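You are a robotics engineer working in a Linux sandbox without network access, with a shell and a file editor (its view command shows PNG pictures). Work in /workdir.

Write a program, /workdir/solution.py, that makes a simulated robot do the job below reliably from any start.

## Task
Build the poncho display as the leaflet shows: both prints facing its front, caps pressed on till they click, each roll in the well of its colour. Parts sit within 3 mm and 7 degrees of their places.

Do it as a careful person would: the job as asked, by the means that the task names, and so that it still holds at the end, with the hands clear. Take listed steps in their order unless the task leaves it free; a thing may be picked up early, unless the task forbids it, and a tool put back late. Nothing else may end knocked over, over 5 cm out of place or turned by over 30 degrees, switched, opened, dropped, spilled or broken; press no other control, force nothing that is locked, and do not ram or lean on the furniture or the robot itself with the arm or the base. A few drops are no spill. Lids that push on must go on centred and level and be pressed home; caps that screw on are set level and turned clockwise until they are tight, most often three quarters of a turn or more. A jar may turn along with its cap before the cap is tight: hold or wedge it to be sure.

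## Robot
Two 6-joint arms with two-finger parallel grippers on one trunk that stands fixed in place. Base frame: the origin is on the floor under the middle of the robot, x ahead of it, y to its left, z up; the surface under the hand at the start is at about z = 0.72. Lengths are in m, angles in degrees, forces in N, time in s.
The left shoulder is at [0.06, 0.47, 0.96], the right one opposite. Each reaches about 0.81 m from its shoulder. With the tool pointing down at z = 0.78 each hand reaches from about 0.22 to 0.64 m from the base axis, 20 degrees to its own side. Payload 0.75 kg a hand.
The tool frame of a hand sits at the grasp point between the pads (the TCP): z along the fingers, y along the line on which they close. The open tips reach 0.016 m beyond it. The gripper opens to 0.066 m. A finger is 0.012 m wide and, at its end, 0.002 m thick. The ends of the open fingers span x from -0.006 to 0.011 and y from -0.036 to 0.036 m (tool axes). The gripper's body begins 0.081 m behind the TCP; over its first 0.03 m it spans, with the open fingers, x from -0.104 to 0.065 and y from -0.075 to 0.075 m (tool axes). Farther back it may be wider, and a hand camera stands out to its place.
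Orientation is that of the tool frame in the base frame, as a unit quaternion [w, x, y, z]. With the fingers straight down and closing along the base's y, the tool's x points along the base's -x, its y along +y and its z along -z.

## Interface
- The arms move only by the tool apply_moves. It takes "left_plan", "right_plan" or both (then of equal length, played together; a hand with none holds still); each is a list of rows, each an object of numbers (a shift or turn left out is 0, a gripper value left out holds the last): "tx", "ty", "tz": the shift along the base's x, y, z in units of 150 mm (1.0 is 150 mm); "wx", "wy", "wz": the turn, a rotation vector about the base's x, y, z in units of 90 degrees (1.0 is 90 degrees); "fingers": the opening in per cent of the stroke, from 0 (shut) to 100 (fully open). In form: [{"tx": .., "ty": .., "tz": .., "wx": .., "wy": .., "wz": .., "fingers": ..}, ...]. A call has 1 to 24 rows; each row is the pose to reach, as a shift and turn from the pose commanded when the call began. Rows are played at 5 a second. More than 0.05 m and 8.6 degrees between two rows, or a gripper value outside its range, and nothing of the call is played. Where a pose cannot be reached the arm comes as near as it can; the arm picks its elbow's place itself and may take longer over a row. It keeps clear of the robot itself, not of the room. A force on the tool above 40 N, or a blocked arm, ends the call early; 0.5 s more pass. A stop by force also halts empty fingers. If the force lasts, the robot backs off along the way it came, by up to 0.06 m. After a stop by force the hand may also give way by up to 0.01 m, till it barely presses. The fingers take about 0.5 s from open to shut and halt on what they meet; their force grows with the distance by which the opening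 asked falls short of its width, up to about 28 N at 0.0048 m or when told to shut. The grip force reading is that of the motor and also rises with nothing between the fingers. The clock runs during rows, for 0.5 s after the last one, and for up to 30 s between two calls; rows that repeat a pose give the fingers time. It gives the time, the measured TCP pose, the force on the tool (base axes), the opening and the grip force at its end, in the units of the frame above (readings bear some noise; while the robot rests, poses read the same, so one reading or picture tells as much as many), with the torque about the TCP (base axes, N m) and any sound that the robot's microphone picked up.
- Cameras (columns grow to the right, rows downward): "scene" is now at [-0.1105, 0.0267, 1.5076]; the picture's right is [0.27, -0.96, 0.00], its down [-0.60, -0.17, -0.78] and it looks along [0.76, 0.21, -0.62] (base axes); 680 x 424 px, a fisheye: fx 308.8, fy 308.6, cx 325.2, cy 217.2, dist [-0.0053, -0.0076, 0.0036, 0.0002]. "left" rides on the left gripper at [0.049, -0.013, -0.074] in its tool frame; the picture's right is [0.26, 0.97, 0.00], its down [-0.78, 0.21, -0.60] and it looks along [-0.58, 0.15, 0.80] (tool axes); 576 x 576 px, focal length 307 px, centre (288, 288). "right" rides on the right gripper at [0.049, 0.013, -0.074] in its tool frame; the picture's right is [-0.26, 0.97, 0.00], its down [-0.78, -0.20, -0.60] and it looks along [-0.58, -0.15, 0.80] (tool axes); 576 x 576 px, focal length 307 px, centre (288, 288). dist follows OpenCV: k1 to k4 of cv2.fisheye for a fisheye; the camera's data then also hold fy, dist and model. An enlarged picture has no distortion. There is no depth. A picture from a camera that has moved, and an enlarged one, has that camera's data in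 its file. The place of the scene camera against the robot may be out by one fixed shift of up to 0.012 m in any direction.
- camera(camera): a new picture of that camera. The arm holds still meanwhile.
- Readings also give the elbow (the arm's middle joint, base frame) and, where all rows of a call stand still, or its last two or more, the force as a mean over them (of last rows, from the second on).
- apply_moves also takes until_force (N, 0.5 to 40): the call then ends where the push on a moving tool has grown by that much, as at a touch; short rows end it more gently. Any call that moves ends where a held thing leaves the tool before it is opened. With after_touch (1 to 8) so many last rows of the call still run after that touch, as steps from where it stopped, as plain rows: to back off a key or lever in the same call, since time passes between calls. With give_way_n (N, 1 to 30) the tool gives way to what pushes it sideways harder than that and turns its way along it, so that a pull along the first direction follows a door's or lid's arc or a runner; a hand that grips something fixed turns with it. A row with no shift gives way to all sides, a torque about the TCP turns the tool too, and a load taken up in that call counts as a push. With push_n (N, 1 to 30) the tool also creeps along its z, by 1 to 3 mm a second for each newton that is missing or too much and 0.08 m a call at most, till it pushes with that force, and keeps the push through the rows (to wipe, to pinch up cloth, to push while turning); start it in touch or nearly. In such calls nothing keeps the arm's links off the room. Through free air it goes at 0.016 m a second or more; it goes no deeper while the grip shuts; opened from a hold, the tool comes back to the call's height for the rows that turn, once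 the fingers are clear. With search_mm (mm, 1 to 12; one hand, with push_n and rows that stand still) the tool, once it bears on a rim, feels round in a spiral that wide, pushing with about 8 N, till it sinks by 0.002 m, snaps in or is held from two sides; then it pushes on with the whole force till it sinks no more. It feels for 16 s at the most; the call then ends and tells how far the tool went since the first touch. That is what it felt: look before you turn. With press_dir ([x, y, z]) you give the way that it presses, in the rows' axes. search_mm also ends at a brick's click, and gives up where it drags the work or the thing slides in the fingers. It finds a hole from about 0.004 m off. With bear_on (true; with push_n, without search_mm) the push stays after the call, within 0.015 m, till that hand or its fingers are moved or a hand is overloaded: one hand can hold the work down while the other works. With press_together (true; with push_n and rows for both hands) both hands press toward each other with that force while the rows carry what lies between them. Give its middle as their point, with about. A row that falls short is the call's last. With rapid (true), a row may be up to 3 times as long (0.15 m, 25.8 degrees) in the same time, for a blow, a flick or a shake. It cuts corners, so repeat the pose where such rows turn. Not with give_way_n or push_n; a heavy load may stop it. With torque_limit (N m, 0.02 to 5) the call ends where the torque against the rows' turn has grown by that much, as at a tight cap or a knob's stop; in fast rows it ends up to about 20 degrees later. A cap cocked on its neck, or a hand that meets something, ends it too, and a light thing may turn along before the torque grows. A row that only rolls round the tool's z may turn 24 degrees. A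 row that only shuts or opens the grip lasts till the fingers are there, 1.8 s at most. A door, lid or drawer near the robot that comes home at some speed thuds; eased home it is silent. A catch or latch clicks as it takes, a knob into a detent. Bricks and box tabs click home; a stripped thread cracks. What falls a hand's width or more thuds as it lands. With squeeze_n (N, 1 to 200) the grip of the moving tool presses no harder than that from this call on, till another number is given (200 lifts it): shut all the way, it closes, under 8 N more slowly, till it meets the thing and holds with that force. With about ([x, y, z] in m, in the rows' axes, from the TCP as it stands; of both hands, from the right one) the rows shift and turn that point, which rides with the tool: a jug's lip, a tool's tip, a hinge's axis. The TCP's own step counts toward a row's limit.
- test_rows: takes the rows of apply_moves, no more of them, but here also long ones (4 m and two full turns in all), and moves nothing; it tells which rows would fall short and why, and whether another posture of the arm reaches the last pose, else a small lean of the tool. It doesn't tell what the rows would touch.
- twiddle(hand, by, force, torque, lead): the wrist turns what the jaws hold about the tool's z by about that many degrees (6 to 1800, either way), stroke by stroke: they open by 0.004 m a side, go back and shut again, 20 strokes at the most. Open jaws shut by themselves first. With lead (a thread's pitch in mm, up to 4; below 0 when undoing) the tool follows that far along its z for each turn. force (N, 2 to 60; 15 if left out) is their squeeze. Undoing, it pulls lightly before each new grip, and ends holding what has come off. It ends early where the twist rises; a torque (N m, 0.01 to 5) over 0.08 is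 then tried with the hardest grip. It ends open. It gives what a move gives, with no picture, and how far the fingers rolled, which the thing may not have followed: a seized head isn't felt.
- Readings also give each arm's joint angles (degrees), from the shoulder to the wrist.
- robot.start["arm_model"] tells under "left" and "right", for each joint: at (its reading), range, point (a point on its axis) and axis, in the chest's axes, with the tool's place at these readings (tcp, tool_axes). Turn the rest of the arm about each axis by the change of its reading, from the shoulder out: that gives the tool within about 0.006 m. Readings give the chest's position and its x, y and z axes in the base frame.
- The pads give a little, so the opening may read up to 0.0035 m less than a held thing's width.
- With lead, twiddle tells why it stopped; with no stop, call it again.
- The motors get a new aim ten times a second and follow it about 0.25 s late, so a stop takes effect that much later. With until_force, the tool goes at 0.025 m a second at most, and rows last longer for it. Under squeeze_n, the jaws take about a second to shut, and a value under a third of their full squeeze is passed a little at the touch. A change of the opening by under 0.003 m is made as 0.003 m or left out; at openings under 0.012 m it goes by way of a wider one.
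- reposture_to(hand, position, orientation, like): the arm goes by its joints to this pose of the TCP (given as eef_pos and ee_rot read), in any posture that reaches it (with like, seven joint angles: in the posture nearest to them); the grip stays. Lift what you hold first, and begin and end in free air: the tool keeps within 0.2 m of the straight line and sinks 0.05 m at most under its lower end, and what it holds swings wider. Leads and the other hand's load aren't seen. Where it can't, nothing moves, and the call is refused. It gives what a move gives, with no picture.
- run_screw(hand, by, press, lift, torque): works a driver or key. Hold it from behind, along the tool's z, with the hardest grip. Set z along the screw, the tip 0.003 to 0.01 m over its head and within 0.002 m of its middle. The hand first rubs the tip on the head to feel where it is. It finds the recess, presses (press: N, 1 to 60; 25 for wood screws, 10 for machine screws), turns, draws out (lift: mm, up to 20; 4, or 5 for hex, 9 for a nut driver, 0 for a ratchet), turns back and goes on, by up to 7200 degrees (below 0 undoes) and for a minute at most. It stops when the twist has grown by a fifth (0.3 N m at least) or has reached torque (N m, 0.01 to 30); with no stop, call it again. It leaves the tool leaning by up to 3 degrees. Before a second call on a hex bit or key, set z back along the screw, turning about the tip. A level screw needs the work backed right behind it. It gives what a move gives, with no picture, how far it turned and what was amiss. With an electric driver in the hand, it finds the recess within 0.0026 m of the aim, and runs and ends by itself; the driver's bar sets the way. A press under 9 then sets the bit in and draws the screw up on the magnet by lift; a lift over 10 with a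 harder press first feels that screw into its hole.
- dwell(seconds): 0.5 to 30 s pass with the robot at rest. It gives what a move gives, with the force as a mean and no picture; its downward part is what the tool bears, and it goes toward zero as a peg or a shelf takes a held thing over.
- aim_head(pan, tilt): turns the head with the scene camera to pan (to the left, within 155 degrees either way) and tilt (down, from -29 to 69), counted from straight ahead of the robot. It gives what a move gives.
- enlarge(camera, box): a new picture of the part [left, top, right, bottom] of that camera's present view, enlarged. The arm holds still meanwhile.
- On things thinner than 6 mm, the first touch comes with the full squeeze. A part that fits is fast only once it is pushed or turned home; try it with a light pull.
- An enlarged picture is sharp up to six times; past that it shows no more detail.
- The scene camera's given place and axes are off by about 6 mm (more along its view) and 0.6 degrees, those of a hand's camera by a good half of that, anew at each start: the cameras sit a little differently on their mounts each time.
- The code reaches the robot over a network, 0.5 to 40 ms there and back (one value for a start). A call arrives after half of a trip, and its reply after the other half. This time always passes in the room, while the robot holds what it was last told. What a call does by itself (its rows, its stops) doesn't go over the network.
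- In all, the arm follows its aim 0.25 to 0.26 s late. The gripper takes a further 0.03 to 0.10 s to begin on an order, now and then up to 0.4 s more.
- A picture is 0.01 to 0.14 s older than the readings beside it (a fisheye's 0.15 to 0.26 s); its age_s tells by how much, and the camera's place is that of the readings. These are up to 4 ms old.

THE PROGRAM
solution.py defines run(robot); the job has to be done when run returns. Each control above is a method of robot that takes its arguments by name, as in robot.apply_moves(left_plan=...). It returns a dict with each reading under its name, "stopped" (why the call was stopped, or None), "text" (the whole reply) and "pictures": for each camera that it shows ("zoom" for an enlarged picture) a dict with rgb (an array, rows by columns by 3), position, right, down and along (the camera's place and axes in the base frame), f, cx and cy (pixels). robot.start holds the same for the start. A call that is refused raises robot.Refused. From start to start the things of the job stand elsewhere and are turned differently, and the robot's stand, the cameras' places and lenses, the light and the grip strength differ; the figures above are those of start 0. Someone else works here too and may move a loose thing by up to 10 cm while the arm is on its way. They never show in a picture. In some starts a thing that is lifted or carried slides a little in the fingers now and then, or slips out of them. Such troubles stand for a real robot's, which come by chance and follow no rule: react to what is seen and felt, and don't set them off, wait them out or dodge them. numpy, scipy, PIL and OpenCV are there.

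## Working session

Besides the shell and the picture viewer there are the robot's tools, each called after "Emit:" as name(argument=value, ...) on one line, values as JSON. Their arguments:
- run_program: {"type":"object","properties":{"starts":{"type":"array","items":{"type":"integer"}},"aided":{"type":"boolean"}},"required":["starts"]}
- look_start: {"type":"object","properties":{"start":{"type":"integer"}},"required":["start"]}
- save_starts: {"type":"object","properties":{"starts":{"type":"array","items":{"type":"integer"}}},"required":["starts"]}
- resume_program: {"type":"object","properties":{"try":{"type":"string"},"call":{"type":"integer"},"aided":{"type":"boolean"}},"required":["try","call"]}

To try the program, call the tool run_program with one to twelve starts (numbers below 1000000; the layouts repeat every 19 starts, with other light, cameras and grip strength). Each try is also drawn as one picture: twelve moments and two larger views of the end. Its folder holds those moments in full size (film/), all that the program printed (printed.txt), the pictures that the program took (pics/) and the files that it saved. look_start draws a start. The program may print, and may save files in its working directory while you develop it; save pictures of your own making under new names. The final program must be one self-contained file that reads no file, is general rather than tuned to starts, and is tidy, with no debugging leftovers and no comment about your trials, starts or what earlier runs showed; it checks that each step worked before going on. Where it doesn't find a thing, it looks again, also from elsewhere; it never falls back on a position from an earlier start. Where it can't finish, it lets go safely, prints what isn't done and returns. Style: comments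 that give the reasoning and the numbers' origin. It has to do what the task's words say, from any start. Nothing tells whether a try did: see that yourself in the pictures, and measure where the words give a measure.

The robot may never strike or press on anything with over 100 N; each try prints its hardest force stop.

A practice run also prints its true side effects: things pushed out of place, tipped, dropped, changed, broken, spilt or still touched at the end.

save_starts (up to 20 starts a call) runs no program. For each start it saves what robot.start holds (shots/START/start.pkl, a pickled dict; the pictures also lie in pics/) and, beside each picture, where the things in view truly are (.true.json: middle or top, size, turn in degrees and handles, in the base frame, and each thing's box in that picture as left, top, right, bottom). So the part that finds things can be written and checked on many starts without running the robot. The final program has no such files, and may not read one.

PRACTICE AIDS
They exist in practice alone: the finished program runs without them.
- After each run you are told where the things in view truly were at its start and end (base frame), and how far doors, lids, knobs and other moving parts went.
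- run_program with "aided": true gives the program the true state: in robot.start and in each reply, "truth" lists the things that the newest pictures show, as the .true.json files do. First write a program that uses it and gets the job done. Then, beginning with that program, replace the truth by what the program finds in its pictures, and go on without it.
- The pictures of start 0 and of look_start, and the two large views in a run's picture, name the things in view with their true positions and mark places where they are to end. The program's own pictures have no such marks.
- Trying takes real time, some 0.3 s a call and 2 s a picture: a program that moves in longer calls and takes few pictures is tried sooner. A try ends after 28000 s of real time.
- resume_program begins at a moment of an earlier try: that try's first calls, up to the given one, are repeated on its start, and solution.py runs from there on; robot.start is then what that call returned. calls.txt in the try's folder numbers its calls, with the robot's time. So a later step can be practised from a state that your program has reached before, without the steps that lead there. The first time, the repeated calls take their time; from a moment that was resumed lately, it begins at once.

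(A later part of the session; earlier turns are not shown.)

```bash
cd /workdir; cat src/c_vision.py src/d_belief.py
```

```text
# ------------------------------------------------------------------------------- pictures

class View:
    """A pinhole picture from one camera, which stood at a frame of the filter."""

    def __init__(self, picture, eye):
        self.eye, self.rgb, self.focal = eye, picture['rgb'], picture['f']
        self.centre = np.array([picture['cx'], picture['cy']]) - 0.5
        self.size = np.array(self.rgb.shape[1::-1])
        self.smooth = cv2.GaussianBlur(self.rgb.astype(np.float32), (0, 0), 0.8)
        self.grey = None
        self._grain = {}

    def pixels(self, points):
        return points[..., :2] / np.maximum(points[..., 2:], 0.005) * self.focal + self.centre

    def shows(self, points):
        pixels = self.pixels(points)
        return (points[..., 2] > 0.02) & (pixels > 3).all(-1) & (pixels < self.size - 4).all(-1)

    @staticmethod
    def read(image, pixels):
        """The values of an image at a list or a table of pixels; 0 outside it."""
        shape = pixels.shape[:-1] + image.shape[2:]
        if not pixels.size:
            return np.zeros(shape)
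        return cv2.remap(image, pixels.reshape(len(pixels), -1, 2).astype(np.float32), None,
                         cv2.INTER_LINEAR).reshape(shape)

    def trace(self, relative, edges):
        """Edge samples as pixels, their normals there, and the pixels' rate with the part's twist."""
        rotation, points = relative[:3, :3], carry(relative, edges[:, :3])
        lens = np.zeros((len(edges), 2, 3))
        lens[:, 0, 0] = lens[:, 1, 1] = 1
        lens[:, :, 2] = -points[:, :2] / points[:, 2:]
        lens = lens * (self.focal / points[:, 2, None, None]) @ rotation
        along = unit((lens @ edges[:, 3:, None])[..., 0])
        rates = np.concatenate([lens, np.cross(edges[:, None, :3], lens)], -1)
        return self.pixels(points), np.c_[along[:, 1], -along[:, 0]], rates

    def grain(self, blur):
        """The direction of edges at each pixel, as a doubled angle, with a length up to 1."""
        if blur not in self._grain:
            dx, dy = (cv2.Sobel(self.smooth, -1, *order) / 8 for order in ((1, 0), (0, 1)))
            field_ = np.dstack([(dx * dx - dy * dy).sum(2), 2 * (dx * dy).sum(2)])
            # Faint edges count as much as strong ones once they stand out of the noise.
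            length = np.linalg.norm(field_, axis=2, keepdims=True)
            self._grain[blur] = cv2.GaussianBlur(field_ / (length + 4 + 6 * np.median(length)), (0, 0), blur)
        return self._grain[blur]

    def balance(self, pixels):
        """Takes the board's grey from the dull ones among pixels that should show the board."""
        values = self.read(self.smooth, pixels)
        values = values[values.max(1) > 15]
        dull = values[values.min(1) > 0.62 * values.max(1)]
        self.grey = np.median(dull, 0) if len(dull) > 20 else np.full(3, np.median(self.smooth))

    def tones(self):
        """Hue, saturation and brightness with the board's grey as white."""
        return cv2.cvtColor((self.smooth / self.grey).astype(np.float32), cv2.COLOR_RGB2HSV)

    def likeness(self, colour):
        """From 0 to 1 at each pixel: how well it has that colour."""
        hue, tolerance, saturations, brightnesses = COLOURS[colour]
        h, s, v = np.moveaxis(self.tones(), -1, 0)
        margins = [(tolerance - np.abs(wrapped(h - hue))) / (0.5 * tolerance),
                   (s - saturations[0]) / 0.08, (saturations[1] - s) / 0.08,
                   (v - brightnesses[0]) / 0.15, (brightnesses[1] - v) / 0.15]
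        return np.clip(0.5 + np.min(margins, 0), 0, 1).astype(np.float32)

    def edge_near(self, pixels, normals, reach):
        """For each sample, how far along its normal the picture has an edge, and whether it has."""
        steps = np.arange(-reach - 2, reach + 2.01, 0.5)
        along = np.c_[-normals[:, 1], normals[:, 0]]
        lanes = []
        for side in (-2.0, 0.0, 2.0):
            at = (pixels + side * along)[:, None] + steps[:, None] * normals[:, None]
            lanes.append(cv2.remap(self.smooth, at.astype(np.float32), None, cv2.INTER_LINEAR,
                                   borderMode=cv2.BORDER_REPLICATE))
        profile = np.mean(lanes, 0)
        across = np.linalg.norm(profile[:, 4:] - profile[:, :-4], axis=2)
        aslant = np.linalg.norm(lanes[2] - lanes[0], axis=2)[:, 3:-3] / 2
        before, here, after, steps = across[:, :-2], across[:, 1:-1], across[:, 2:], steps[3:-3]
        # An edge is a step of 5 levels or more that runs within some 25 degrees of the model's.
        peak = (here >= before) & (here > after) & (here > 5) & (aslant < 0.45 * here)
        merit = peak * np.minimum(here, 25) * np.exp(-0.5 * (steps / (0.6 * reach)) ** 2)
        best = np.arange(len(pixels)), merit.argmax(1)
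        bend = np.minimum(before[best] - 2 * here[best] + after[best], -1e-6)
        return steps[best[1]] + np.clip(0.25 * (before[best] - after[best]) / bend, -1, 1), merit[best] > 0


def doubled(normals):
    return np.stack([normals[..., 0] ** 2 - normals[..., 1] ** 2, 2 * normals[..., 0] * normals[..., 1]], -1)


def visible_edges(view, shape, relative, covers=()):
    """The edge samples that are in the picture and not behind anything.

    relative is the part's pose in the camera's frame; covers are (solid, margin) in that frame."""
    eye = inverse(relative)[:3, 3]
    edges = shape.edges(eye)
    edges = edges[view.shows(carry(relative, edges[:, :3]))]
    for solid in shape.solids:
        edges = edges[~solid.hides(eye, edges[:, :3], -0.2 * MM)]
    for solid, margin in covers:
        edges = edges[~solid.hides(np.zeros(3), carry(relative, edges[:, :3]), margin)]
    return edges


@dataclass
class Match:
    """How a shape fits a picture."""
    relative: np.ndarray            # its pose in the camera's frame
    count: int                      # edge samples that should be seen
    share: float                    # of those, the share found
    information: np.ndarray = None  # what the edges tell about a twist from that pose
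    pull: np.ndarray = None
    merit: float = -np.inf


def first_guesses(view, edges, relative, doubt, count=4):
    """Twists within the doubt at which the edges fall on edges of the picture.

    Every shift in the picture is tried, for a few values of what else the doubt allows."""
    edges = edges[::len(edges) // 160 + 1]
    pixels, normals, rates = view.trace(relative, edges)
    mean = rates.mean(0)
    sway = mean @ doubt @ mean.T + np.eye(2)
    reach = int(min(3.2 * np.sqrt(np.linalg.eigvalsh(sway)[-1]), 130)) + 1
    gain = doubt @ mean.T @ np.linalg.inv(sway)
    sizes, axes = np.linalg.eigh(doubt - gain @ mean @ doubt)
    rest = axes * np.sqrt(np.maximum(sizes, 0))
    _, sizes, axes = np.linalg.svd((normals[:, None] @ rates)[:, 0] @ rest / np.sqrt(len(edges)), full_matrices=False)
    if reach <= 4 and sizes[0] < 1.3:
        return [np.zeros(6)]
    stride = 1 + reach // 50
    steps = [min(int(2.5 * size / (2 + stride) + 0.4), most) for size, most in zip(sizes, (4, 2, 1))]
    grain = np.pad(view.grain(0.6 + 0.7 * stride), ((reach, reach), (reach, reach), (0, 0)))
    offsets = np.arange(-reach, reach + 1, stride)
    moves = np.stack(np.meshgrid(offsets, offsets), -1)
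    unlikely = (moves @ np.linalg.inv(sway) * moves).sum(-1)
    peaks = []
    for values in itertools.product(*[np.arange(-n, n + 1) * 2.5 / (n + 0.5) for n in steps]):
        change = rest @ axes[:3].T @ values
        pixels, normals, _ = view.trace(relative @ twist(change), edges)
        total = np.zeros(moves.shape, np.float32)
        for (x, y), direction in zip(np.clip(pixels + 0.5, 0, view.size - 1).astype(int), doubled(normals)):
            total += grain[y:y + 2 * reach + 1:stride, x:x + 2 * reach + 1:stride] * direction.astype(np.float32)
        score = (total.sum(-1) / len(edges) - 0.006 * (unlikely + np.dot(values, values))).astype(np.float32)
        tops = np.argwhere(score == cv2.dilate(score, np.ones((5, 5))))
        peaks += [(score[y, x], change + gain @ moves[y, x])
                  for y, x in tops[np.argsort(-score[tuple(tops.T)])[:count]]]
    guesses = []
    for _, change in sorted(peaks, key=lambda peak: -peak[0]):
        if len(guesses) < count and all(np.abs(rates @ (change - other)).mean() > 2.5 for other in guesses):
            guesses.append(change)
    return guesses


def refine(view, shape, expected, doubt, change, covers):
    """Draws the shape's edges onto the picture's, from a first guess of its twist."""
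    relative, prior = expected @ twist(change), np.linalg.inv(doubt)
    for reach in (7, 5, 3, 2):
        if reach in (7, 3):
            edges = visible_edges(view, shape, relative, covers)
        if len(edges) < 12:
            return Match(expected, len(edges), 0.0)
        pixels, normals, rates = view.trace(relative, edges)
        miss, found = view.edge_near(pixels, normals, reach)
        rates = (normals[:, None] @ rates)[:, 0]
        # The shapes are true to about 0.15 mm. Neighbouring samples share that error, so a
        # whole part counts as no more than 24 independent ones.
        noise = np.hypot(0.3, 0.15 * MM * view.focal / carry(relative, edges[:, :3])[:, 2])
        weight = found / noise ** 2 / max(1, found.sum() / 24)
        offset, step = untwist(inverse(expected) @ relative), np.zeros(6)
        for _ in range(3):
            robust = weight / (1 + ((miss - rates @ step) / np.maximum(reach / 4, noise)) ** 2)
            information = rates.T @ (rates * robust[:, None])
            step = np.linalg.solve(information + prior, rates.T @ (robust * miss) - prior @ offset)
        relative, miss = relative @ twist(step), miss - rates @ step
    share = np.mean(found * np.exp(-0.5 * (miss / (0.6 + noise)) ** 2))
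    offset = untwist(inverse(expected) @ relative)
    return Match(relative, len(edges), share, information, rates.T @ (robust * miss),
                 share - 0.004 * offset @ prior @ offset)


def match(view, shape, expected, doubt, covers=()):
    """The best fit of a shape near its expected pose in the camera's frame."""
    edges = visible_edges(view, shape, expected, covers)
    if len(edges) < 12:
        return Match(expected, len(edges), 0.0)
    return max((refine(view, shape, expected, doubt, change, covers)
                for change in first_guesses(view, edges, expected, doubt)), key=lambda found: found.merit)


def candidates(view, shape, likeness, rests, allowed):
    """Searches a view for a shape, by its colour and edges, in each of the ways it may rest.

    allowed(points) tells where in the base frame its middle may be. Gives poses, the best first."""
    eye = view.eye.world()
    camera, stride = inverse(eye), 3
    # Its middle lies on or near a pixel of its colour, even where other things hide that spot.
    near = 7 + int(0.3 * np.ptp(shape.coloured, axis=0).max() * view.focal / max(eye[2, 3] - BOARD_TOP, 0.3))
    rows, columns = np.nonzero(cv2.dilate(likeness, np.ones((near, near)))[::stride, ::stride] > 0.5)
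    rays = np.c_[(np.c_[columns, rows] * stride - view.centre) / view.focal, np.ones(len(rows))] @ eye[:3, :3].T
    rays, found = rays[rays[:, 2] < -0.2], []
    for rest in rests:
        middle = carry(rest, shape.coloured).mean(0)
        places = eye[:3, 3] + rays * (middle[2] - eye[2, 3]) / rays[:, 2:]
        places = places[allowed(places)] - middle
        places = places[::len(places) // 4000 + 1]
        moves = (places @ camera[:3, :3].T).astype(np.float32)[:, None]
        probes = carry(camera @ rest, shape.coloured[::len(shape.coloured) // 20 + 1]).astype(np.float32)
        colour = view.read(likeness, view.pixels(moves + probes)).mean(1)
        # Within a tile of 12 cm the shape shows much the same edges.
        tiles = np.where(colour > 0.4, np.floor(places[:, :2] / 0.12 + 50) @ (100, 1), 0)
        for tile in np.unique(tiles[tiles > 0]):
            chosen = np.flatnonzero(tiles == tile)
            chosen = chosen[np.argsort(-colour[chosen])[:400]]
            relative = camera @ shift(*places[chosen[0]]) @ rest
            edges = visible_edges(view, shape, relative)
            if len(edges) >= 12:
                edges = edges[::len(edges) // 120 + 1]
                points = moves[chosen] - moves[chosen[0]] + carry(relative, edges[:, :3]).astype(np.float32)
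                grain = view.read(view.grain(2.0), view.pixels(points))
                score = (grain * doubled(view.trace(relative, edges)[1])).sum(-1).mean(1) + 0.4 * colour[chosen]
                found += [(score[k], shift(*places[chosen[k]]) @ rest) for k in np.argsort(-score)[:40:4]]
    return [frame for _, frame in sorted(found, key=lambda entry: -entry[0])[:400]]


def distinct(frames, points, gap, count):
    """The first few poses that put some points of a shape at least a gap apart."""
    kept = []
    for frame in frames:
        if all(np.linalg.norm(carry(frame, points) - carry(other, points), axis=1).mean() > gap for other in kept):
            kept.append(frame)
            if len(kept) == count:
                break
    return kept


# ----------------------------------------------------------------------------- the filter

class Belief:
    """The joint covariance of all frames; each frame keeps its own best estimate."""

    def __init__(self):
        self.frames, self.covariance = [], np.zeros((0, 0))

    def join(self, frame, doubt):
        frame.slot = slice(6 * len(self.frames), 6 * len(self.frames) + 6)
        self.frames.append(frame)
        self.covariance = np.pad(self.covariance, (0, 6))
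        self.loosen(frame, doubt)

    def loosen(self, frame, doubt, kept=1.0):
        """Adds doubt to a frame, of whose old error a share is kept."""
        self.covariance[frame.slot] *= kept
        self.covariance[:, frame.slot] *= kept
        self.covariance[frame.slot, frame.slot] += doubt

    def rates(self, frame, origin=None):
        """How a frame's pose against another changes with the state, as a twist in its own axes."""
        result = np.zeros((6, len(self.covariance)))
        for link, sign in ((frame, 1), (origin, -1)):
            while link is not None:
                result[:, link.slot] += sign * link.rates()
                link = link.parent
        return adjoint(inverse(frame.world())) @ result

    def doubt(self, frame, origin=None):
        rates = self.rates(frame, origin)
        return rates @ self.covariance @ rates.T

    def fuse(self, frame, origin, found):
        """Takes in a match of a frame's shape in a picture from the camera at origin."""
        rates = self.rates(frame, origin)
        doubt = rates @ self.covariance @ rates.T + spread(0.05, 0.02)
        offset = untwist(inverse(frame.world()) @ origin.world() @ found.relative)
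        after = np.linalg.inv(np.linalg.inv(doubt) + found.information)
        gain = self.covariance @ rates.T @ np.linalg.inv(doubt)
        change = gain @ after @ (found.pull + found.information @ offset)
        self.covariance -= gain @ (doubt - after) @ gain.T
        self.covariance = (self.covariance + self.covariance.T) / 2
        for each in self.frames:
            each.correct(change[each.slot], self)


class Frame:
    """An estimated pose against a parent frame, or against the base."""

    def __init__(self, belief, local, doubt, parent=None):
        self.local, self.parent = local, parent
        belief.join(self, doubt)

    def world(self):
        return self.local if self.parent is None else self.parent.world() @ self.local

    def rates(self):
        return adjoint(self.world())

    def correct(self, change, belief):
        self.local = self.local @ twist(change)


class Joints:
    """An arm's readings and the constant offsets by which its joints truly differ from them."""
    parent = None

    def __init__(self, belief, hand):
        self.hand, self.reading, self.offset = hand, np.zeros(6), np.zeros(6)
        # The task says that a hand lies some millimetres and up to 6 degrees off: the degrees
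        # have to be in the wrist, as the long links would make centimetres of them.
        belief.join(self, np.diag(np.radians([1.0, 1.0, 1.5, 3.5, 3.5, 3.5]) ** 2))

    def true(self):
        return self.reading + self.offset

    def world(self):
        return tool_at(self.hand, self.true())

    def rates(self):
        return jacobian(self.hand, self.true())

    def correct(self, change, belief):
        self.offset = self.offset + change
        # A linear step leaves an error of the order of its square.
        belief.loosen(self, np.eye(6) * (0.5 * change @ change) ** 2)


class Part(Frame):
    """A thing of the job. Its parent is the tool that holds it, the plinth it sits in, or none."""

    def __init__(self, belief, name, shape, colour):
        super().__init__(belief, np.eye(4), spread(1, 1))
        self.name, self.shape, self.colour = name, shape, colour
        self.known = False

    def solids(self):
        frame = self.world()
        return [solid.at(frame) for solid in self.shape.solids]

    def corners(self):
        return np.vstack([solid.corners for solid in self.solids()])

    def put(self, belief, frame, doubt, parent=None):
        """Starts the estimate anew from a pose in the base frame."""
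        self.parent, self.known = parent, True
        self.local = frame if parent is None else inverse(parent.world()) @ frame
        belief.loosen(self, doubt, kept=0.0)
```

```bash
cd /workdir; cat src/e_arm.py src/f_scene.py
```

```text
# ---------------------------------------------------------------------------- moving an arm

# What the joint offsets do not explain of a tool's pose; it changes with the posture.
WANDER = spread(0.5, 0.1)
# How far a command has to lead a joint that turns backward or forward, in degrees: its
# friction either way, and for shoulder and elbow the arm's weight. Each arm refines its own.
LEADS = np.array([[-0.10, -1.70, -0.95, -0.18, -0.25, -0.12], [0.12, -0.35, -0.10, 0.15, 0.20, 0.20]])
# Of each joint's drive in N m/rad, from how far it gives under a known load.
STIFFNESS = np.array([43, 200, 170, 10, 42, 10])
PARKED = np.radians([15, -30, 112, 0, 90, 0])


def camera_pose(picture):
    u, _, v = np.linalg.svd(np.column_stack([picture['right'], picture['down'], picture['along']]))
    return pose(u @ v, picture['position'])


def duration(hand, path):
    """Rows that each leg of a joint path takes at full speed, well within a row's limits."""
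    tools = tool_at(hand, path)
    distance, angle = apart(tools[:-1], tools[1:])
    return np.max([distance / 0.04, angle / (7 * DEG), np.abs(np.diff(path, axis=0)).max(1) / (9 * DEG)], 0)


def resampled(hand, path, steps):
    """A joint path cut up anew; steps(total) gives the cuts, counted in rows at full speed."""
    fine = np.vstack([np.linspace(a, b, 12, endpoint=False) for a, b in itertools.pairwise(path)] + [path[-1]])
    clock = np.r_[0, np.cumsum(duration(hand, fine) + 1e-9)]
    cuts = steps(clock[-1])
    return np.column_stack([np.interp(cuts, clock, joint) for joint in fine.T])


def eased(total, speed):
    """Cuts that start gently and end slowly, so that the joints stop where their leads say."""
    cuts, step = [0.0], 0.15
    while cuts[-1] < total:
        step = min(speed, 2 * step, 0.45 * (total - cuts[-1]) + 0.02)
        cuts.append(min(total, cuts[-1] + step))
    return np.array(cuts[1:])


class Arm:
    def __init__(self, robot, belief, hand):
        self.robot, self.belief, self.hand = robot, belief, hand
        self.joints = Joints(belief, hand)
        self.tool = Frame(belief, np.eye(4), WANDER, self.joints)
        self.leads, self.sense, self.effort = np.radians(LEADS), np.zeros(6), np.zeros(6)
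        self.command, self.width, self.heard = None, STROKE, ''
        self.note(robot.start)
        # The task puts a hand camera's error at a good half of 6 mm and 0.6 degrees.
        self.lens = robot.start['pictures'][hand]
        self.eye = Frame(belief, inverse(self.joints.world()) @ camera_pose(self.lens), spread(3, 0.35), self.tool)

    def note(self, reply):
        """Takes the readings; the tool's pose has finer digits than the joints and sharpens them."""
        joints = np.radians(np.delete(reply[self.hand + '_joint angles'], 2))
        w, x, y, z = reply[self.hand + '_ee_rot']
        read = pose(Rotation.from_quat([x, y, z, w]).as_matrix(), reply[self.hand + '_eef_pos'])
        tool = tool_at(self.hand, joints)
        scale = 1 / np.r_[[0.08 * MM] * 3, [0.04 * DEG] * 3]
        rates = scale[:, None] * (adjoint(inverse(tool)) @ jacobian(self.hand, joints))
        joints += np.linalg.solve(rates.T @ rates + np.eye(6) / (0.03 * DEG) ** 2,
                                  rates.T @ (scale * untwist(inverse(tool) @ read)))
        kept = np.exp(-np.abs(joints - self.joints.reading).max() / (25 * DEG))
        self.tool.local = twist(kept * untwist(self.tool.local))
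        self.belief.loosen(self.tool, (1 - kept ** 2) * WANDER, kept)
        self.joints.reading, self.width = joints, reply[self.hand + '_grip_width']
        self.heard += reply['text'].lower()

    def solids(self):
        frames = links(self.hand, self.joints.true())
        return ([solid.at(self.tool.world()) for solid in fingers(self.width) + HOUSING]
                + [UPPER_SOLID.at(frames[1]), FORE_SOLID.at(frames[3])])

    def joints_for(self, tools):
        return joints_for(self.hand, tools @ inverse(self.tool.local))[0]

    def reset(self, joints):
        """Goes to a posture by the robot's own means, which makes the commanded pose known."""
        self.command = tool_at(self.hand, joints)
        x, y, z, w = Rotation.from_matrix(self.command[:3, :3]).as_quat()
        self.note(self.robot.reposture_to(
            hand=self.hand, position=self.command[:3, 3].tolist(), orientation=[w, x, y, z],
            like=np.insert(np.degrees(joints), 2, 0).tolist()))

    def play(self, commands, opening=None, **options):
        """Sends commanded tool poses as rows; gives the reason if the robot stopped short."""
        poses = [self.command]
        for command in commands:
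            distance, angle = apart(poses[-1], command)
            count = int(max(distance / 0.049, angle / (8.4 * DEG))) + 1
            poses += list(between(poses[-1], command, np.arange(1, count + 1) / count))
        for chunk in np.array_split(np.array(poses[1:]), (len(poses) + 22) // 24):
            shifts = (chunk[:, :3, 3] - self.command[:3, 3]) / 0.15
            turns = untwist(chunk @ inverse(self.command))[:, 3:] / (90 * DEG)
            rows = [dict(zip(('tx', 'ty', 'tz', 'wx', 'wy', 'wz'), row)) for row in np.c_[shifts, turns].tolist()]
            if opening is not None:
                rows[0]['fingers'] = float(np.clip(100 * opening / STROKE, 0, 100))
            reply = self.robot.apply_moves(**{self.hand + '_plan': rows}, **options)
            self.note(reply)
            self.command = chunk[-1]
            if reply['stopped']:
                self.command = tool_at(self.hand, self.joints.reading)
                return reply['stopped']
        return None

    def grip(self, opening):
        self.play([self.command] * 2, opening)

    def run(self, rows, opening=None, pushes=None, **options):
        """Goes through true joint positions, one a row, each command leading its joint.

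        A push is a wrench in the base frame that the tool is to exert in that row."""
        commands, anchor = [], self.joints.true()
        for index, row in enumerate(rows):
            moved = np.abs(row - anchor) > 0.04 * DEG
            self.sense, anchor = np.where(moved, np.sign(row - anchor), self.sense), np.where(moved, row, anchor)
            lead = self.leads.mean(0) + self.sense * np.diff(self.leads, axis=0)[0] / 2 + self.effort
            if pushes is not None:
                lead = lead + pushes[index] @ jacobian(self.hand, row) / STIFFNESS
            commands.append(row - self.joints.offset + lead)
        return self.play(tool_at(self.hand, np.array(commands + commands[-1:])), opening, **options)

    def follow(self, path, speed=1.0, opening=None, free=True):
        """Runs smoothly along a joint path; how a move through free air ends refines the leads."""
        rows = resampled(self.hand, np.vstack([self.joints.true(), path]), lambda total: eased(total, speed))
        stopped = self.run(rows, opening)
        if free and not stopped:
            miss = np.clip(rows[-1] - self.joints.true(), -0.4 * DEG, 0.4 * DEG)
            steady = self.sense * (rows[-1] - rows[max(len(rows) - 7, 0)]) > 0.4 * DEG
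            self.leads += 0.5 * miss * steady * np.array([self.sense < 0, self.sense > 0])
        return stopped

    def path_through(self, tools):
        """The joints for tool poses that lie close together, the present one coming first."""
        path = self.joints_for(np.array([self.tool.world(), *tools]))
        if (np.abs(np.diff(path, axis=0)) > 35 * DEG).any() or (path < LOWEST).any() or (path > HIGHEST).any():
            raise Trouble(f'the {self.hand} wrist cannot follow a straight move')
        return path[1:]

    def glide(self, tools, speed=0.5, **options):
        """Moves the tool along straight lines through some poses."""
        poses = [self.tool.world()]
        for tool in tools:
            distance, angle = apart(poses[-1], tool)
            count = int(max(distance / 0.015, angle / (5 * DEG))) + 1
            poses += list(between(poses[-1], tool, np.arange(1, count + 1) / count))
        return self.follow(self.path_through(poses[1:]), speed, **options)

    def insist(self, tool):
        """Steps toward a pose against a load; gives the lag, by which the next step leads more."""
        goal = self.joints_for(tool)
        self.run([goal])
        miss = goal - self.joints.true()
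        rates = adjoint(shift(*-tool[:3, 3])) @ jacobian(self.hand, goal)
        if np.linalg.norm(np.linalg.solve(rates.T, (self.effort + 0.6 * miss) * STIFFNESS)[:3]) < 22:
            self.effort = self.effort + 0.6 * miss
        return np.linalg.norm((rates @ miss)[:2])

    def ease_off(self):
        """Stops pulling and stays where it is."""
        self.effort, self.sense = np.zeros(6), np.zeros(6)
        self.run([self.joints.true()])


# --------------------------------------------------------------------------------- looking

# A part that rests on the board: anywhere on it, but at its height and level.
RESTING = np.diag(np.r_[0.05, 0.05, 0.3 * MM, 0.3 * DEG, 0.3 * DEG, 20 * DEG] ** 2)
# How far from the truth a search leaves a part; it tells nothing about height and tilt.
ROUGHLY = spread((3, 3, 1000), (90, 90, 4))
TABLE = lattice((0.24, 0.70), both(0.52), (TABLE_TOP, 0.82))


def in_axes_of(frame, doubt):
    """A covariance given in the base's axes, in a frame's own."""
    turned = adjoint(pose(frame[:3, :3].T, np.zeros(3)))
    return turned @ doubt @ turned.T


class Scene:
    """The robot and the parts as far as they are known, and the ways to look at them."""

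    def __init__(self, robot):
        self.robot, self.belief = robot, Belief()
        self.arms = [Arm(robot, self.belief, hand) for hand in SIDE]
        self.board, self.plinth, self.sign, self.strip = (Part(self.belief, *spec) for spec in (
            ('board', BOARD, 'grey'), ('plinth', PLINTH, 'teal'), ('sign', SIGN, 'cream'), ('strip', STRIP, 'ochre')))
        self.posts = [Part(self.belief, 'post', POST, 'wood') for _ in range(2)]
        self.caps = [Part(self.belief, 'cap', CAP, 'ochre') for _ in range(2)]
        self.rolls = [Part(self.belief, colour + ' roll', ROLL, colour) for colour in ROLL_COLOURS]
        self.parts = [self.plinth, self.sign, *self.rolls, self.strip, *self.posts, *self.caps]
        self.stands, self.lens, self.eye = [], None, None

    def aim_head(self):
        """The head stays where this puts it, so that its camera's error is one fixed pose."""
        self.robot.aim_head(pan=0, tilt=50)
        self.lens = self.robot.camera(camera='scene')['pictures']['scene']
        # 6 mm and 0.6 degrees at each start, and a fixed shift of up to 12 mm.
        self.eye = Frame(self.belief, camera_pose(self.lens), spread(8, 0.6))

    def view(self, points, arm=None):
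        """A picture from the head, or from a hand, enlarged to take in these points."""
        eye, lens = (arm.eye, arm.lens) if arm else (self.eye, self.lens)
        seen = carry(inverse(eye.world()), points)
        if arm:
            pixels = seen[:, :2] / np.maximum(seen[:, 2:], 0.005)
        else:
            radius = np.hypot(seen[:, 0], seen[:, 1])
            angle = np.arctan2(radius, seen[:, 2])
            pixels = seen[:, :2] * (angle * np.polyval(np.r_[lens['dist'][::-1], 1], angle ** 2) / radius)[:, None]
        size = np.array(lens['rgb'].shape[1::-1])
        pixels = np.clip(pixels * lens['f'] + (lens['cx'], lens['cy']), 0, size)
        # Enlarging shows more only up to six times.
        side = np.clip(np.ptp(pixels, axis=0).max() * 1.1 + 8, size[0] / (3.5 if arm else 6), size[1])
        corner = np.clip((pixels.min(0) + pixels.max(0) - side) / 2, 0, size - side).astype(int)
        reply = self.robot.enlarge(camera=arm.hand if arm else 'scene',
                                   box=[*corner.tolist(), *(corner + int(side)).tolist()])
        return View(reply['pictures']['zoom'], eye)

    def fixtures(self):
        return [solid.at(self.board.world()) for solid in self.stands]

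    def over_board(self, points, beyond=0.0):
        return (np.abs(carry(inverse(self.board.world()), points)[:, :2]) < np.add((0.42, 0.17), beyond)).all(1)

    def covers(self, view, part):
        """All that may hide a part in a view, in the camera's frame, each with a safe margin."""
        covers = [(solid, 0.5 * MM) for other in self.parts if other.known and other is not part
                  for solid in other.solids()]
        # A stand that is not known yet may hide the foot of the part in it.
        own = [solid.at(part.world()) for solid in part.shape.stand if not self.stands]
        covers += [(solid, 1 * MM) for solid in self.fixtures() + own] + [(TRUNK[0], 5 * MM)]
        for arm in self.arms:
            covers += [(solid, 2.5 * MM) for solid in arm.solids()[:2 if view.eye is arm.eye else None]]
        camera = inverse(view.eye.world())
        return [(solid.at(camera), margin) for solid, margin in covers]

    def fit(self, view, part, doubt=None):
        if doubt is None:
            doubt = self.belief.doubt(part, view.eye) + spread(0.2, 0.1)
        return match(view, part.shape, inverse(view.eye.world()) @ part.world(), doubt, self.covers(view, part))

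    def in_sight(self, view, part):
        """How many edge samples of a part a view should show."""
        relative = inverse(view.eye.world()) @ part.world()
        return len(visible_edges(view, part.shape, relative, self.covers(view, part)))

    def observe(self, view, part, doubt=None):
        """Fits a part in a view and learns from it. None means that the view cannot tell."""
        found = self.fit(view, part, doubt)
        if found.count < min(0.15 * len(part.shape.creases) + 12, 45):
            return None
        if found.share >= part.shape.sure:
            self.belief.fuse(part, view.eye, found)
        return found.share >= part.shape.sure

    def balanced(self, view):
        """The view with its colours set against the board, or against where a board can be."""
        frame = self.board.world() if self.board.known else shift(0.44, 0, BOARD_TOP) @ turn_z(90)
        points = carry(frame, lattice(np.linspace(-0.38, 0.38, 77), np.linspace(-0.14, 0.14, 29), [0]))
        view.balance(view.pixels(carry(inverse(view.eye.world()), points)))
        return view

    def free_of_others(self, view, part):
        """The pixels that no other known part accounts for."""
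        mask, camera = np.ones(view.rgb.shape[:2], np.uint8), inverse(view.eye.world())
        for other in self.parts:
            if other.known and other is not part and other is not self.plinth:
                points = carry(camera, other.corners())
                if (points[:, 2] > 0.02).all():
                    cv2.fillConvexPoly(mask, cv2.convexHull(view.pixels(points).round().astype(np.int32)), 0)
        return mask

    def colour_share(self, view, part):
        points = carry(inverse(view.eye.world()) @ part.world(), part.shape.coloured)
        shown = view.shows(points)
        for solid, margin in self.covers(view, part):
            shown &= ~solid.hides(np.zeros(3), points, margin)
        return view.read(view.likeness(part.colour), view.pixels(points[shown])).mean() if shown.any() else 0.0

    def shows_print(self, view, part):
        """Whether the face of a plate that a view shows is printed; its back is plain."""
        long, high = np.ptp(part.shape.solids[0].corners, axis=0)[[0, 2]]
        relative = inverse(view.eye.world()) @ part.world()
        face = np.sign(inverse(relative)[1, 3])
        points = carry(relative, lattice(np.linspace(-0.42, 0.42, 80) * long, [0.0025 * face],
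                                         np.linspace(0.48, 0.85, 16) * high))
        shown = view.shows(points)
        for solid, margin in self.covers(view, part):
            shown &= ~solid.hides(np.zeros(3), points, margin)
        values = view.read(view.smooth, view.pixels(points[shown]))
        if len(values) < 200:
            return None, face
        # Letters are dark on a lighter ground; the strip's ground is ochre, its back pale.
        dark, light = np.percentile(values.sum(1), (5, 70))
        return dark < 0.7 * light or np.median((values / view.grey).min(1) / (values / view.grey).max(1)) < 0.5, face

    def try_pose(self, view, part, frame):
        """How well a part fits a view near a pose that a search gave."""
        part.put(self.belief, frame, in_axes_of(frame, RESTING))
        doubts = self.belief.doubt(part, view.eye), in_axes_of(frame, ROUGHLY)
        return self.fit(view, part, np.linalg.inv(sum(np.linalg.inv(doubt) for doubt in doubts)))

    def find(self, part, wide, rests, allowed, arm=None):
        """Searches a wide view for a part, and checks each candidate in a close one."""
        shape, middle = part.shape, part.shape.coloured.mean(0, keepdims=True)
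        likeness = wide.likeness(part.colour) * self.free_of_others(wide, part)
        for rough in distinct(candidates(wide, shape, likeness, rests, allowed), middle, 0.02, 3):
            corners = carry(rough, np.vstack([solid.corners for solid in shape.solids]))
            view = self.view((corners[:, None] + lattice(*[both(0.012)] * 3)).reshape(-1, 3), arm)
            view.grey = wide.grey
            frames = candidates(view, shape, view.likeness(part.colour) * self.free_of_others(view, part), rests,
                                lambda points: np.linalg.norm(points - carry(rough, middle), axis=1) < 0.03)
            # Only the fine fit tells which way a post's groove or the plinth's slot faces.
            frames = distinct(frames, shape.coloured, 0.004, 4 if shape in (POST, PLINTH, BOARD) else 2)
            tried = [self.try_pose(view, part, frame) for frame in frames]
            found = max(tried, key=lambda each: each.share * each.count ** 0.2, default=None)
            if found and found.share >= shape.sure + 0.1:
                frame = view.eye.world() @ found.relative
                part.put(self.belief, frame, RESTING)
                if self.colour_share(view, part) > 0.4:
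                    if shape in (SIGN, STRIP):
                        printed, face = self.shows_print(view, part)
                        frame = frame @ turn_z(180 * (printed == (face > 0)))
                    self.belief.fuse(part, view.eye, self.try_pose(view, part, settled(frame, rests)))
                    return True
        part.known = False
        return False


def settled(frame, rests):
    """A pose brought to the height and tilt of the way to rest that is most like it."""
    rest = rests[np.argmax(rests[:, 2, :3] @ frame[2, :3] - 10 * np.abs(rests[:, 2, 3] - frame[2, 3]))]
    return shift(*frame[:2, 3]) @ turn_z(yaw_of(frame @ inverse(rest))) @ shift(*-rest[:2, 3]) @ rest


def ways_to_stand(shape):
    """The poses over the base's origin in which a shape stands upright, finely enough to find it."""
    angles = {BOARD: np.arange(70, 111, 1.5), PLINTH: np.arange(0, 360, 3), SIGN: np.arange(0, 180, 2),
              STRIP: np.arange(0, 180, 3), POST: np.arange(0, 360, 15)}.get(shape, np.zeros(1))
    return shift(z=BOARD_TOP + PLINTH_HIGH * (shape is PLINTH)) @ turn_z(angles)
```

```bash
cd /workdir; cat src/g_plan.py
```

```text
# -------------------------------------------------------------------------------- planning

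BACK = 0.05     # from this far back along the fingers a part is looked at and approached
FAR = 0.03      # gaps beyond this do not matter
FINGER_SKIN = FINGER.skin(0.012)
HOUSING_SKIN = np.vstack([solid.skin(step) for solid, step in zip(HOUSING, (0.016, 0.016, 0.018, 0.035))])
FOREARM_AXIS = lattice([0], [0], np.linspace(0.05, 0.3, 7))


def gaps(frames, points, obstacles):
    """The least gap between points that ride on each of some frames and (solid, bonus) obstacles."""
    result = np.full(len(frames), FAR)
    hull = lattice(*np.c_[points.min(0), points.max(0)])
    boxes = carry(frames, hull)
    low, high = boxes.min(1) - FAR, boxes.max(1) + FAR
    points = np.c_[points, np.ones(len(points))].T.astype(np.float32)
    for solid, bonus in obstacles:
        near = np.flatnonzero((result > -0.004) & (low < solid.corners.max(0)).all(1)
                              & (high > solid.corners.min(0)).all(1))
        for some in np.array_split(near, len(near) // 300 + 1):
            planes = np.swapaxes(solid.planes @ frames[some], 0, 1).astype(np.float32)
            gap = (planes.reshape(-1, 4) @ points).reshape(len(planes), len(some), points.shape[1]).max(0).min(1)
            result[some] = np.minimum(result[some], gap + bonus)
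    return result


def hand_gaps(tools, opening, obstacles):
    finger = FINGER_SKIN + (0, opening / 2, 0)
    return np.minimum(gaps(tools, np.vstack([finger, finger * (1, -1, 1)]), obstacles),
                      gaps(tools, HOUSING_SKIN, obstacles))


def arm_gaps(hand, joints, opening, obstacles, load=None):
    frames = links(hand, joints)
    forearm = gaps(frames[3], FOREARM_AXIS, [(solid, bonus - 0.04) for solid, bonus in obstacles])
    result = np.minimum(hand_gaps(frames[5], opening, obstacles), forearm)
    return result if load is None else np.minimum(result, gaps(frames[5], load, obstacles))


def beyond(value, limit, scale):
    return np.maximum((value - limit) / scale, 0) ** 2


def strain(joints, span):
    """How ill a posture serves: stretched, near a joint's stop, or with a straight wrist."""
    slack = np.minimum(joints - LOWEST, HIGHEST - joints)
    bend, slack = joints[..., 4], np.minimum(np.delete(slack, 4, -1).min(-1), HIGHEST[4] - joints[..., 4])
    cost = beyond(span, 0.54, 0.03) + beyond(-bend, -35 * DEG, 12 * DEG) + beyond(-slack, -22 * DEG, 12 * DEG)
    return np.where((span < 0.594) & (bend > 14 * DEG) & (slack > 6 * DEG), cost, np.inf)


def tightness(gap):
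    return np.where(gap > 0.003, beyond(-gap, -0.014, 0.005), np.inf)


def post_grips():
    # Low grips give the foot less lever against the fingers.
    return [(shift(z=height) @ attitude(heading, lean, rolled), 8 * (height - 0.05) + 0.2 * rolled)
            for height in (0.05, 0.07, 0.09, 0.11, 0.13, 0.145) for heading in (0, 90, 180, 270)
            for lean in (25, 37, 49, 60, 72) for rolled in (False, True)]


def roll_grips():
    return [(shift(z=height) @ attitude(0, lean, rolled), 10 * (height - 0.06) + 0.2 * rolled)
            for height in (0.062, 0.075, 0.087) for lean in (0, 15, 28, 40, 52, 64, 76) for rolled in (False, True)]


def cap_grips():
    # The last 16 mm of the pads lie on the cap's short wall, the fingertips 2.5 mm over its foot.
    return [(shift(z=0.0025 + 0.008 * np.cos(lean * DEG) + 0.0085 * np.sin(lean * DEG))
             @ attitude(0, lean, rolled) @ shift(-0.0025, 0, 0.008 - TIP), (lean / 25) ** 2 + 0.2 * rolled)
            for lean in (0, 10, 20, 30, 40, 50) for rolled in (False, True)]


def plate_grips(height, places):
    # Off its middle a plate's weight twists it in the fingers.
    return [(shift(x, 0, height) @ attitude(heading, lean), (x / 0.06) ** 2 + (lean / 70) ** 2)
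            for x in places for heading in (0, 180) for lean in np.arange(-66, 67, 11)]


def usable(shape, grips):
    """The grips (tool poses in the part's frame) that keep the gripper's body off the part."""
    tools, costs = (np.array(column) for column in zip(*grips))
    clear = gaps(tools, HOUSING_SKIN, [(solid, 0) for solid in shape.solids]) > 0.008
    return tools[clear], costs[clear]


GRIPS = {shape: usable(shape, grips) for shape, grips in (
    (POST, post_grips()), (ROLL, roll_grips()), (CAP, cap_grips()),
    (SIGN, plate_grips(0.120, np.linspace(-0.09, 0.09, 9))), (STRIP, plate_grips(0.033, np.linspace(-0.08, 0.08, 7))))}
SKINS = {shape: np.vstack([solid.skin(0.012) for solid in shape.solids]) for shape in GRIPS}
PLINTH_SKIN = PLINTH.solids[0].skin(0.015)
# Here both shoulders are 0.6 m away, which leaves a hand free to lean any way it has to.
HANDY = np.array([0.43, 0.0])
ALL_ROUND = turn_z(np.arange(0, 360, 15))


@dataclass
class Berth:
    """Where a part is taken from or left: poses of which any will do, each with a cost."""
    seats: np.ndarray
    clear: float                    # the height of the part's origin at which it is free
    costs: np.ndarray = 0.0
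    kind: str = 'home'              # or 'rest', to let go of it, or 'shift', to slide the grip

    def __post_init__(self):
        self.costs = self.costs + np.zeros(len(self.seats))

    def lifted(self):
        return shift(z=np.maximum(self.clear - self.seats[:, 2, 3], 0)) @ self.seats


@dataclass
class Leg:
    """One carry: which arm takes a part by which grip, and where to."""
    cost: float
    arm: Arm = None
    grip: np.ndarray = None
    berth: Berth = None
    next_grip: np.ndarray = None


class Planner:
    def __init__(self, scene):
        self.scene = scene

    def obstacles(self, arm=None, but=None):
        """(solid, bonus) pairs; heights are known so well that level tops may be passed closely."""
        scene, board = self.scene, self.scene.board.world()
        middle = shift(*board[:3, 3]) @ turn_z(wrapped(yaw_of(board) - 90, 180))
        # The leaflet leans backward on the table behind the board.
        leaflet = Solid.around([(x, y, z) for x, z in ((0.215, 0), (0.26, 0.27), (0.5, 0.27), (0.5, 0))
                                for y in both(0.3)]).at(middle)
        fixed = TRUNK + scene.fixtures() + [leaflet]
        for other in scene.arms:
            fixed += other.solids() if arm and other is not arm else []
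        result = [(block(both(1), both(1), (0.5, TABLE_TOP)), 0.007), (scene.board.solids()[0], 0.009)]
        return result + [(solid, 0.003 * (part is scene.plinth)) for part in scene.parts
                         if part.known and part is not but for solid in part.solids()] + [(s, 0) for s in fixed]

    def costs(self, arm, part, berth, grips):
        """For each seat and grip, the cost of standing there, backing off and lifting the part."""
        seated = berth.seats[:, None] @ grips
        stages = np.stack([seated, seated @ shift(z=-BACK), berth.lifted()[:, None] @ grips])
        joints, span = joints_for(arm.hand, stages)
        cost = strain(joints, span).max(0)
        cost[(np.abs(joints[1:] - joints[0]) > 50 * DEG).any((0, -1))] = np.inf
        obstacles, gap = self.obstacles(but=part), np.full(cost.shape, FAR)
        for stage in joints:
            open_ = np.isfinite(cost) & (gap > 0.003)
            if open_.any():
                gap[open_] = np.minimum(gap[open_], arm_gaps(arm.hand, stage[open_], part.shape.opening, obstacles))
        return cost + tightness(gap) + berth.costs[:, None]

    def spots(self, part, turns, count):
        """Free places on the board for a part, the handiest for both arms first."""
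        board = self.scene.board.world()
        places = carry(board, lattice(np.arange(-0.39, 0.391, 0.015), np.arange(-0.15, 0.151, 0.015), [0]))
        places = places[np.argsort(np.hypot(places[:, 0] - 0.06, np.abs(places[:, 1]) + 0.47))]
        obstacles, found = self.obstacles(but=part)[2:], []
        free = gaps(shift(*places.T), SKINS[part.shape], obstacles) > 0.018
        for place in places[free]:
            if len(found) < count and all(np.linalg.norm(place - b.seats[0, :3, 3]) > 0.05 for b in found):
                found.append(Berth(shift(*place) @ turns, BOARD_TOP + 0.025, kind='rest'))
        return found

    def rests(self, part):
        """Where a part can wait for another grip. A well keeps a post from falling over."""
        scene = self.scene
        if part.shape is not POST:
            return self.spots(part, ALL_ROUND, 5)
        top = scene.plinth.world()
        wells = [Berth(top @ shift(*well) @ ALL_ROUND, top[2, 3] + 0.015, kind='rest') for well in WELLS]
        return wells[1:5]

    def shifts(self, part):
        """Where a plate can stand on its edge, loose between the jaws, while the hand moves along it."""
        board = self.scene.board.world()
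        places = shift(*carry(board, lattice(np.arange(-0.36, 0.361, 0.06), np.arange(-0.15, 0.151, 0.05), [0])).T)
        seats = (places[:, None] @ turn_z(np.arange(0, 360, 30))).reshape(-1, 4, 4)
        feet = carry(inverse(board) @ seats, part.shape.solids[0].corners)
        seats = seats[(np.abs(feet[..., :2]) < (0.41, 0.16)).all((1, 2))]
        seats = seats[gaps(seats, SKINS[part.shape], self.obstacles(but=part)[2:]) > 0.015]
        return Berth(seats[::len(seats) // 60 + 1], BOARD_TOP + 0.03, kind='shift')

    def origin(self, part):
        """The berth that a part lies in now; it is lifted until it is clear of all around it."""
        frame, lifts = part.world(), np.arange(0.03, 0.2, 0.005)
        clear = gaps(shift(z=lifts) @ frame, SKINS[part.shape], self.obstacles(but=part)) > 0.011
        return Berth(frame @ (ALL_ROUND if part.shape.outline else np.eye(4)[None]),
                     frame[2, 3] + lifts[clear.argmax()])

    def plinth_place(self):
        """The free place, square with the board, in which both arms reach the plinth best."""
        scene, now = self.scene, self.scene.plinth.world()
        board = scene.board.world()
        upright = shift(z=now[2, 3] - board[2, 3]) @ turn_z(180 * round((yaw_of(now) - yaw_of(board)) / 180))
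        places = board @ shift(*lattice(np.arange(-0.15, 0.151, 0.005), np.arange(-0.095, 0.096, 0.005), [0]).T) @ upright
        loose = [solid for part in scene.parts[1:] if part.known and part.parent is None for solid in part.solids()]
        obstacles = [(solid, 0) for solid in loose + scene.fixtures()]
        free = gaps(places, PLINTH_SKIN, obstacles) > 0.013
        if scene.strip.parent is None:
            # The gripper's body, 75 mm to each side, has to get at the strip once the sign is up.
            signs = places @ shift(y=SOCKETS[0][1])
            free &= np.abs((inverse(signs) @ scene.strip.world())[:, 1, 3]) > 0.088
        margin = min(gaps(now[None], PLINTH_SKIN, obstacles)[0], 0.006) - 0.002
        for place in sorted(places[free], key=lambda place: np.linalg.norm((place[:2, 3] - HANDY) * (1, 0.7))):
            if gaps(between(now, place, np.linspace(0, 1, 12)), PLINTH_SKIN, obstacles).min() > margin:
                return place
        return now

    def hook(self, arm, start, end):
        """The tool with shut fingers in a well, turned so that it can follow the well; or None."""
        leans = np.array(list(itertools.product(range(0, 360, 15), (10, 22, 34, 44), (0, 1))))
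        # The pads' middle crosses the rim in the well's middle, with the tips 13 mm below it.
        hooks = attitude(*leans.T) @ shift(-0.0025, 0, 0.013 / np.cos(leans[:, 1] * DEG) - TIP)
        joints, span = joints_for(arm.hand, np.array([shift(*start) @ hooks, shift(*end) @ hooks,
                                                      shift(*start) @ hooks @ shift(z=-BACK)]))
        costs = (leans[:, 1] / 30) ** 2 + 0.2 * leans[:, 2] + strain(joints, span).max(0) + tightness(
            arm_gaps(arm.hand, joints[0], 0, self.obstacles(but=self.scene.plinth)))
        return hooks[costs.argmin()] if np.isfinite(costs.min()) else None

    def hooks(self, goal):
        """For each hand its end well and its hook; where one cannot reach, a middle well for the other."""
        (left, right), now = self.scene.arms, self.scene.plinth.world()
        wells = sorted((shift(x, y) for x, y, _ in WELLS), key=lambda well: -(now @ well)[1, 3])
        for choice in ({left: 0, right: 5}, {right: 2}, {left: 3}, {right: 3}, {left: 2}):
            hooks = {arm: (wells[k], self.hook(arm, (now @ wells[k])[:3, 3], (goal @ wells[k])[:3, 3]))
                     for arm, k in choice.items()}
            if all(hook is not None for _, hook in hooks.values()):
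                return hooks
        raise Trouble('no hand reaches the plinth')

    def leg(self, part, goal, holder=None):
        """The first carry of the best way to bring a part to its goal."""
        scene, (grips, liking) = self.scene, GRIPS[part.shape]
        origin, takes, leaves, best = self.origin(part), [], [], Leg(np.inf)
        for arm in scene.arms:
            if holder is None:
                table = self.costs(arm, part, origin, grips) + liking
                takes.append((arm, grips, table.min(0), inverse(part.world()) @ origin.seats[table.argmin(0)] @ grips))
            elif holder is arm:
                takes.append((arm, inverse(part.local)[None], np.zeros(1), inverse(part.local)[None]))
            cost = self.costs(arm, part, goal, grips).min(0) + liking
            leaves.append((arm, grips[np.isfinite(cost)], cost[np.isfinite(cost)]))
        takes = [(arm, *[column[np.isfinite(columns[1])] for column in columns])
                 for arm, *columns in takes if np.isfinite(columns[1]).any()]
        for arm, firsts, cost, actual in takes:
            cost = cost + self.costs(arm, part, goal, firsts).min(0)
            if cost.min() < best.cost:
                best = Leg(cost.min(), arm, actual[cost.argmin()], goal)
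        # A second grip takes time and is a risk of its own: it has to save this much strain.
        extra = 4.0
        if best.cost < extra + min(cost.min(initial=np.inf) for _, _, cost in leaves):
            return best
        for berth in [self.shifts(part)] if part.shape in (SIGN, STRIP) else self.rests(part):
            onward = [(other, seconds, self.costs(other, part, berth, seconds) + cost)
                      for other, seconds, cost in leaves if len(seconds) and len(berth.seats)]
            for arm, firsts, cost, actual in takes if onward else []:
                there = self.costs(arm, part, berth, firsts) + cost
                for other, seconds, table in onward:
                    if berth.kind == 'shift':
                        total = there[:, :, None] + table[:, None] + self.slide_costs(arm, other, berth, firsts, seconds)
                        seat, first, second = np.unravel_index(total.argmin(), total.shape)
                        total = total[seat, first, second]
                    else:
                        total = there.min(1) + (table.min() if part.shape.outline else table.min(1))
                        seat = total.argmin()
                        total, first, second = total[seat], there[seat].argmin(), table[seat].argmin()
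                    if total + extra < best.cost:
                        seats = berth.seats if part.shape.outline else berth.seats[[seat]]
                        best = Leg(total + extra, arm, actual[first], Berth(seats, berth.clear, kind=berth.kind),
                                   seconds[second])
        return best

    @staticmethod
    def slide_costs(arm, other, berth, firsts, seconds):
        """A grip slides along a plate only if it stays the same hand's and the wrist need not flip."""
        before, after = (joints_for(arm.hand, berth.seats[:, None] @ grips)[0] for grips in (firsts, seconds))
        same_side = (arm is other) & (firsts[:, None, 1, 1] * seconds[:, 1, 1] > 0)
        travel = np.abs(before[:, :, None] - after[:, None]).max(-1)
        return np.where(same_side & (travel < 120 * DEG), travel, np.inf)

    def route(self, arm, goal, opening, part=None):
        """A joint path to a goal, by way of raised and drawn-in poses where things are in the way."""
        hand, ends = arm.hand, np.array([arm.joints.true(), goal])
        load = None if part is None else carry(part.local, SKINS[part.shape])
        obstacles, nodes = self.obstacles(arm, part), [*ends, PARKED]
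        for tool in tool_at(hand, ends):
            inward = unit((shoulder(hand) - tool[:3, 3]) * (1, 1, 0))
            moves = [rise * np.array([0, 0, 1]) + pull * inward for rise in (0.04, 0.1, 0.17, 0.25) for pull in (0, 0.07, 0.16)]
            joints, span = joints_for(hand, shift(*np.transpose(moves)) @ tool)
            nodes += list(joints[np.isfinite(strain(joints, span))])
        for end in ends:
            nodes += [np.r_[end[0], np.radians([lift, 105]), wrist]
                      for lift in (-30, -10) for wrist in (end[3:], ends.mean(0)[3:], (0, 95 * DEG, end[5]))]
        nodes = np.array(nodes)
        room = arm_gaps(hand, nodes, opening, obstacles, load)
        # The arm strays up to a centimetre from its path; its ends may lie closer than that.
        for margin in (0.022, 0.014, 0.008):
            keep = (room >= margin) | (np.arange(len(nodes)) < 2)
            points, checked = nodes[keep], set()
            lengths = np.abs((points[:, None] - points) * (2, 2, 1.5, 1, 1, 0.8)).max(-1) + 0.15
            while True:
                distances, previous = dijkstra(lengths, indices=1, return_predecessors=True)
                if np.isinf(distances[0]):
                    break
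                chain = [0]
                while chain[-1] != 1:
                    chain.append(previous[chain[-1]])
                unchecked = [pair for pair in itertools.pairwise(chain) if pair not in checked]
                if not unchecked:
                    return points[chain[1:]]
                a, b = unchecked[0]
                samples = resampled(hand, points[[a, b]], lambda total: np.linspace(0, total, int(3 * total) + 3))
                tools = tool_at(hand, samples)[:, :3, 3]
                need = np.min([np.full(len(samples), margin)] + [
                    gap - 0.002 + 0.15 * np.linalg.norm(tools - tool[:3, 3], axis=1)
                    for gap, tool in zip(room[:2], tool_at(hand, ends))], 0)
                if (arm_gaps(hand, samples, opening, obstacles, load) >= need).all():
                    checked.add((a, b))
                else:
                    lengths[a, b] = lengths[b, a] = 0
        raise Trouble(f'the {hand} arm has no free way')
```

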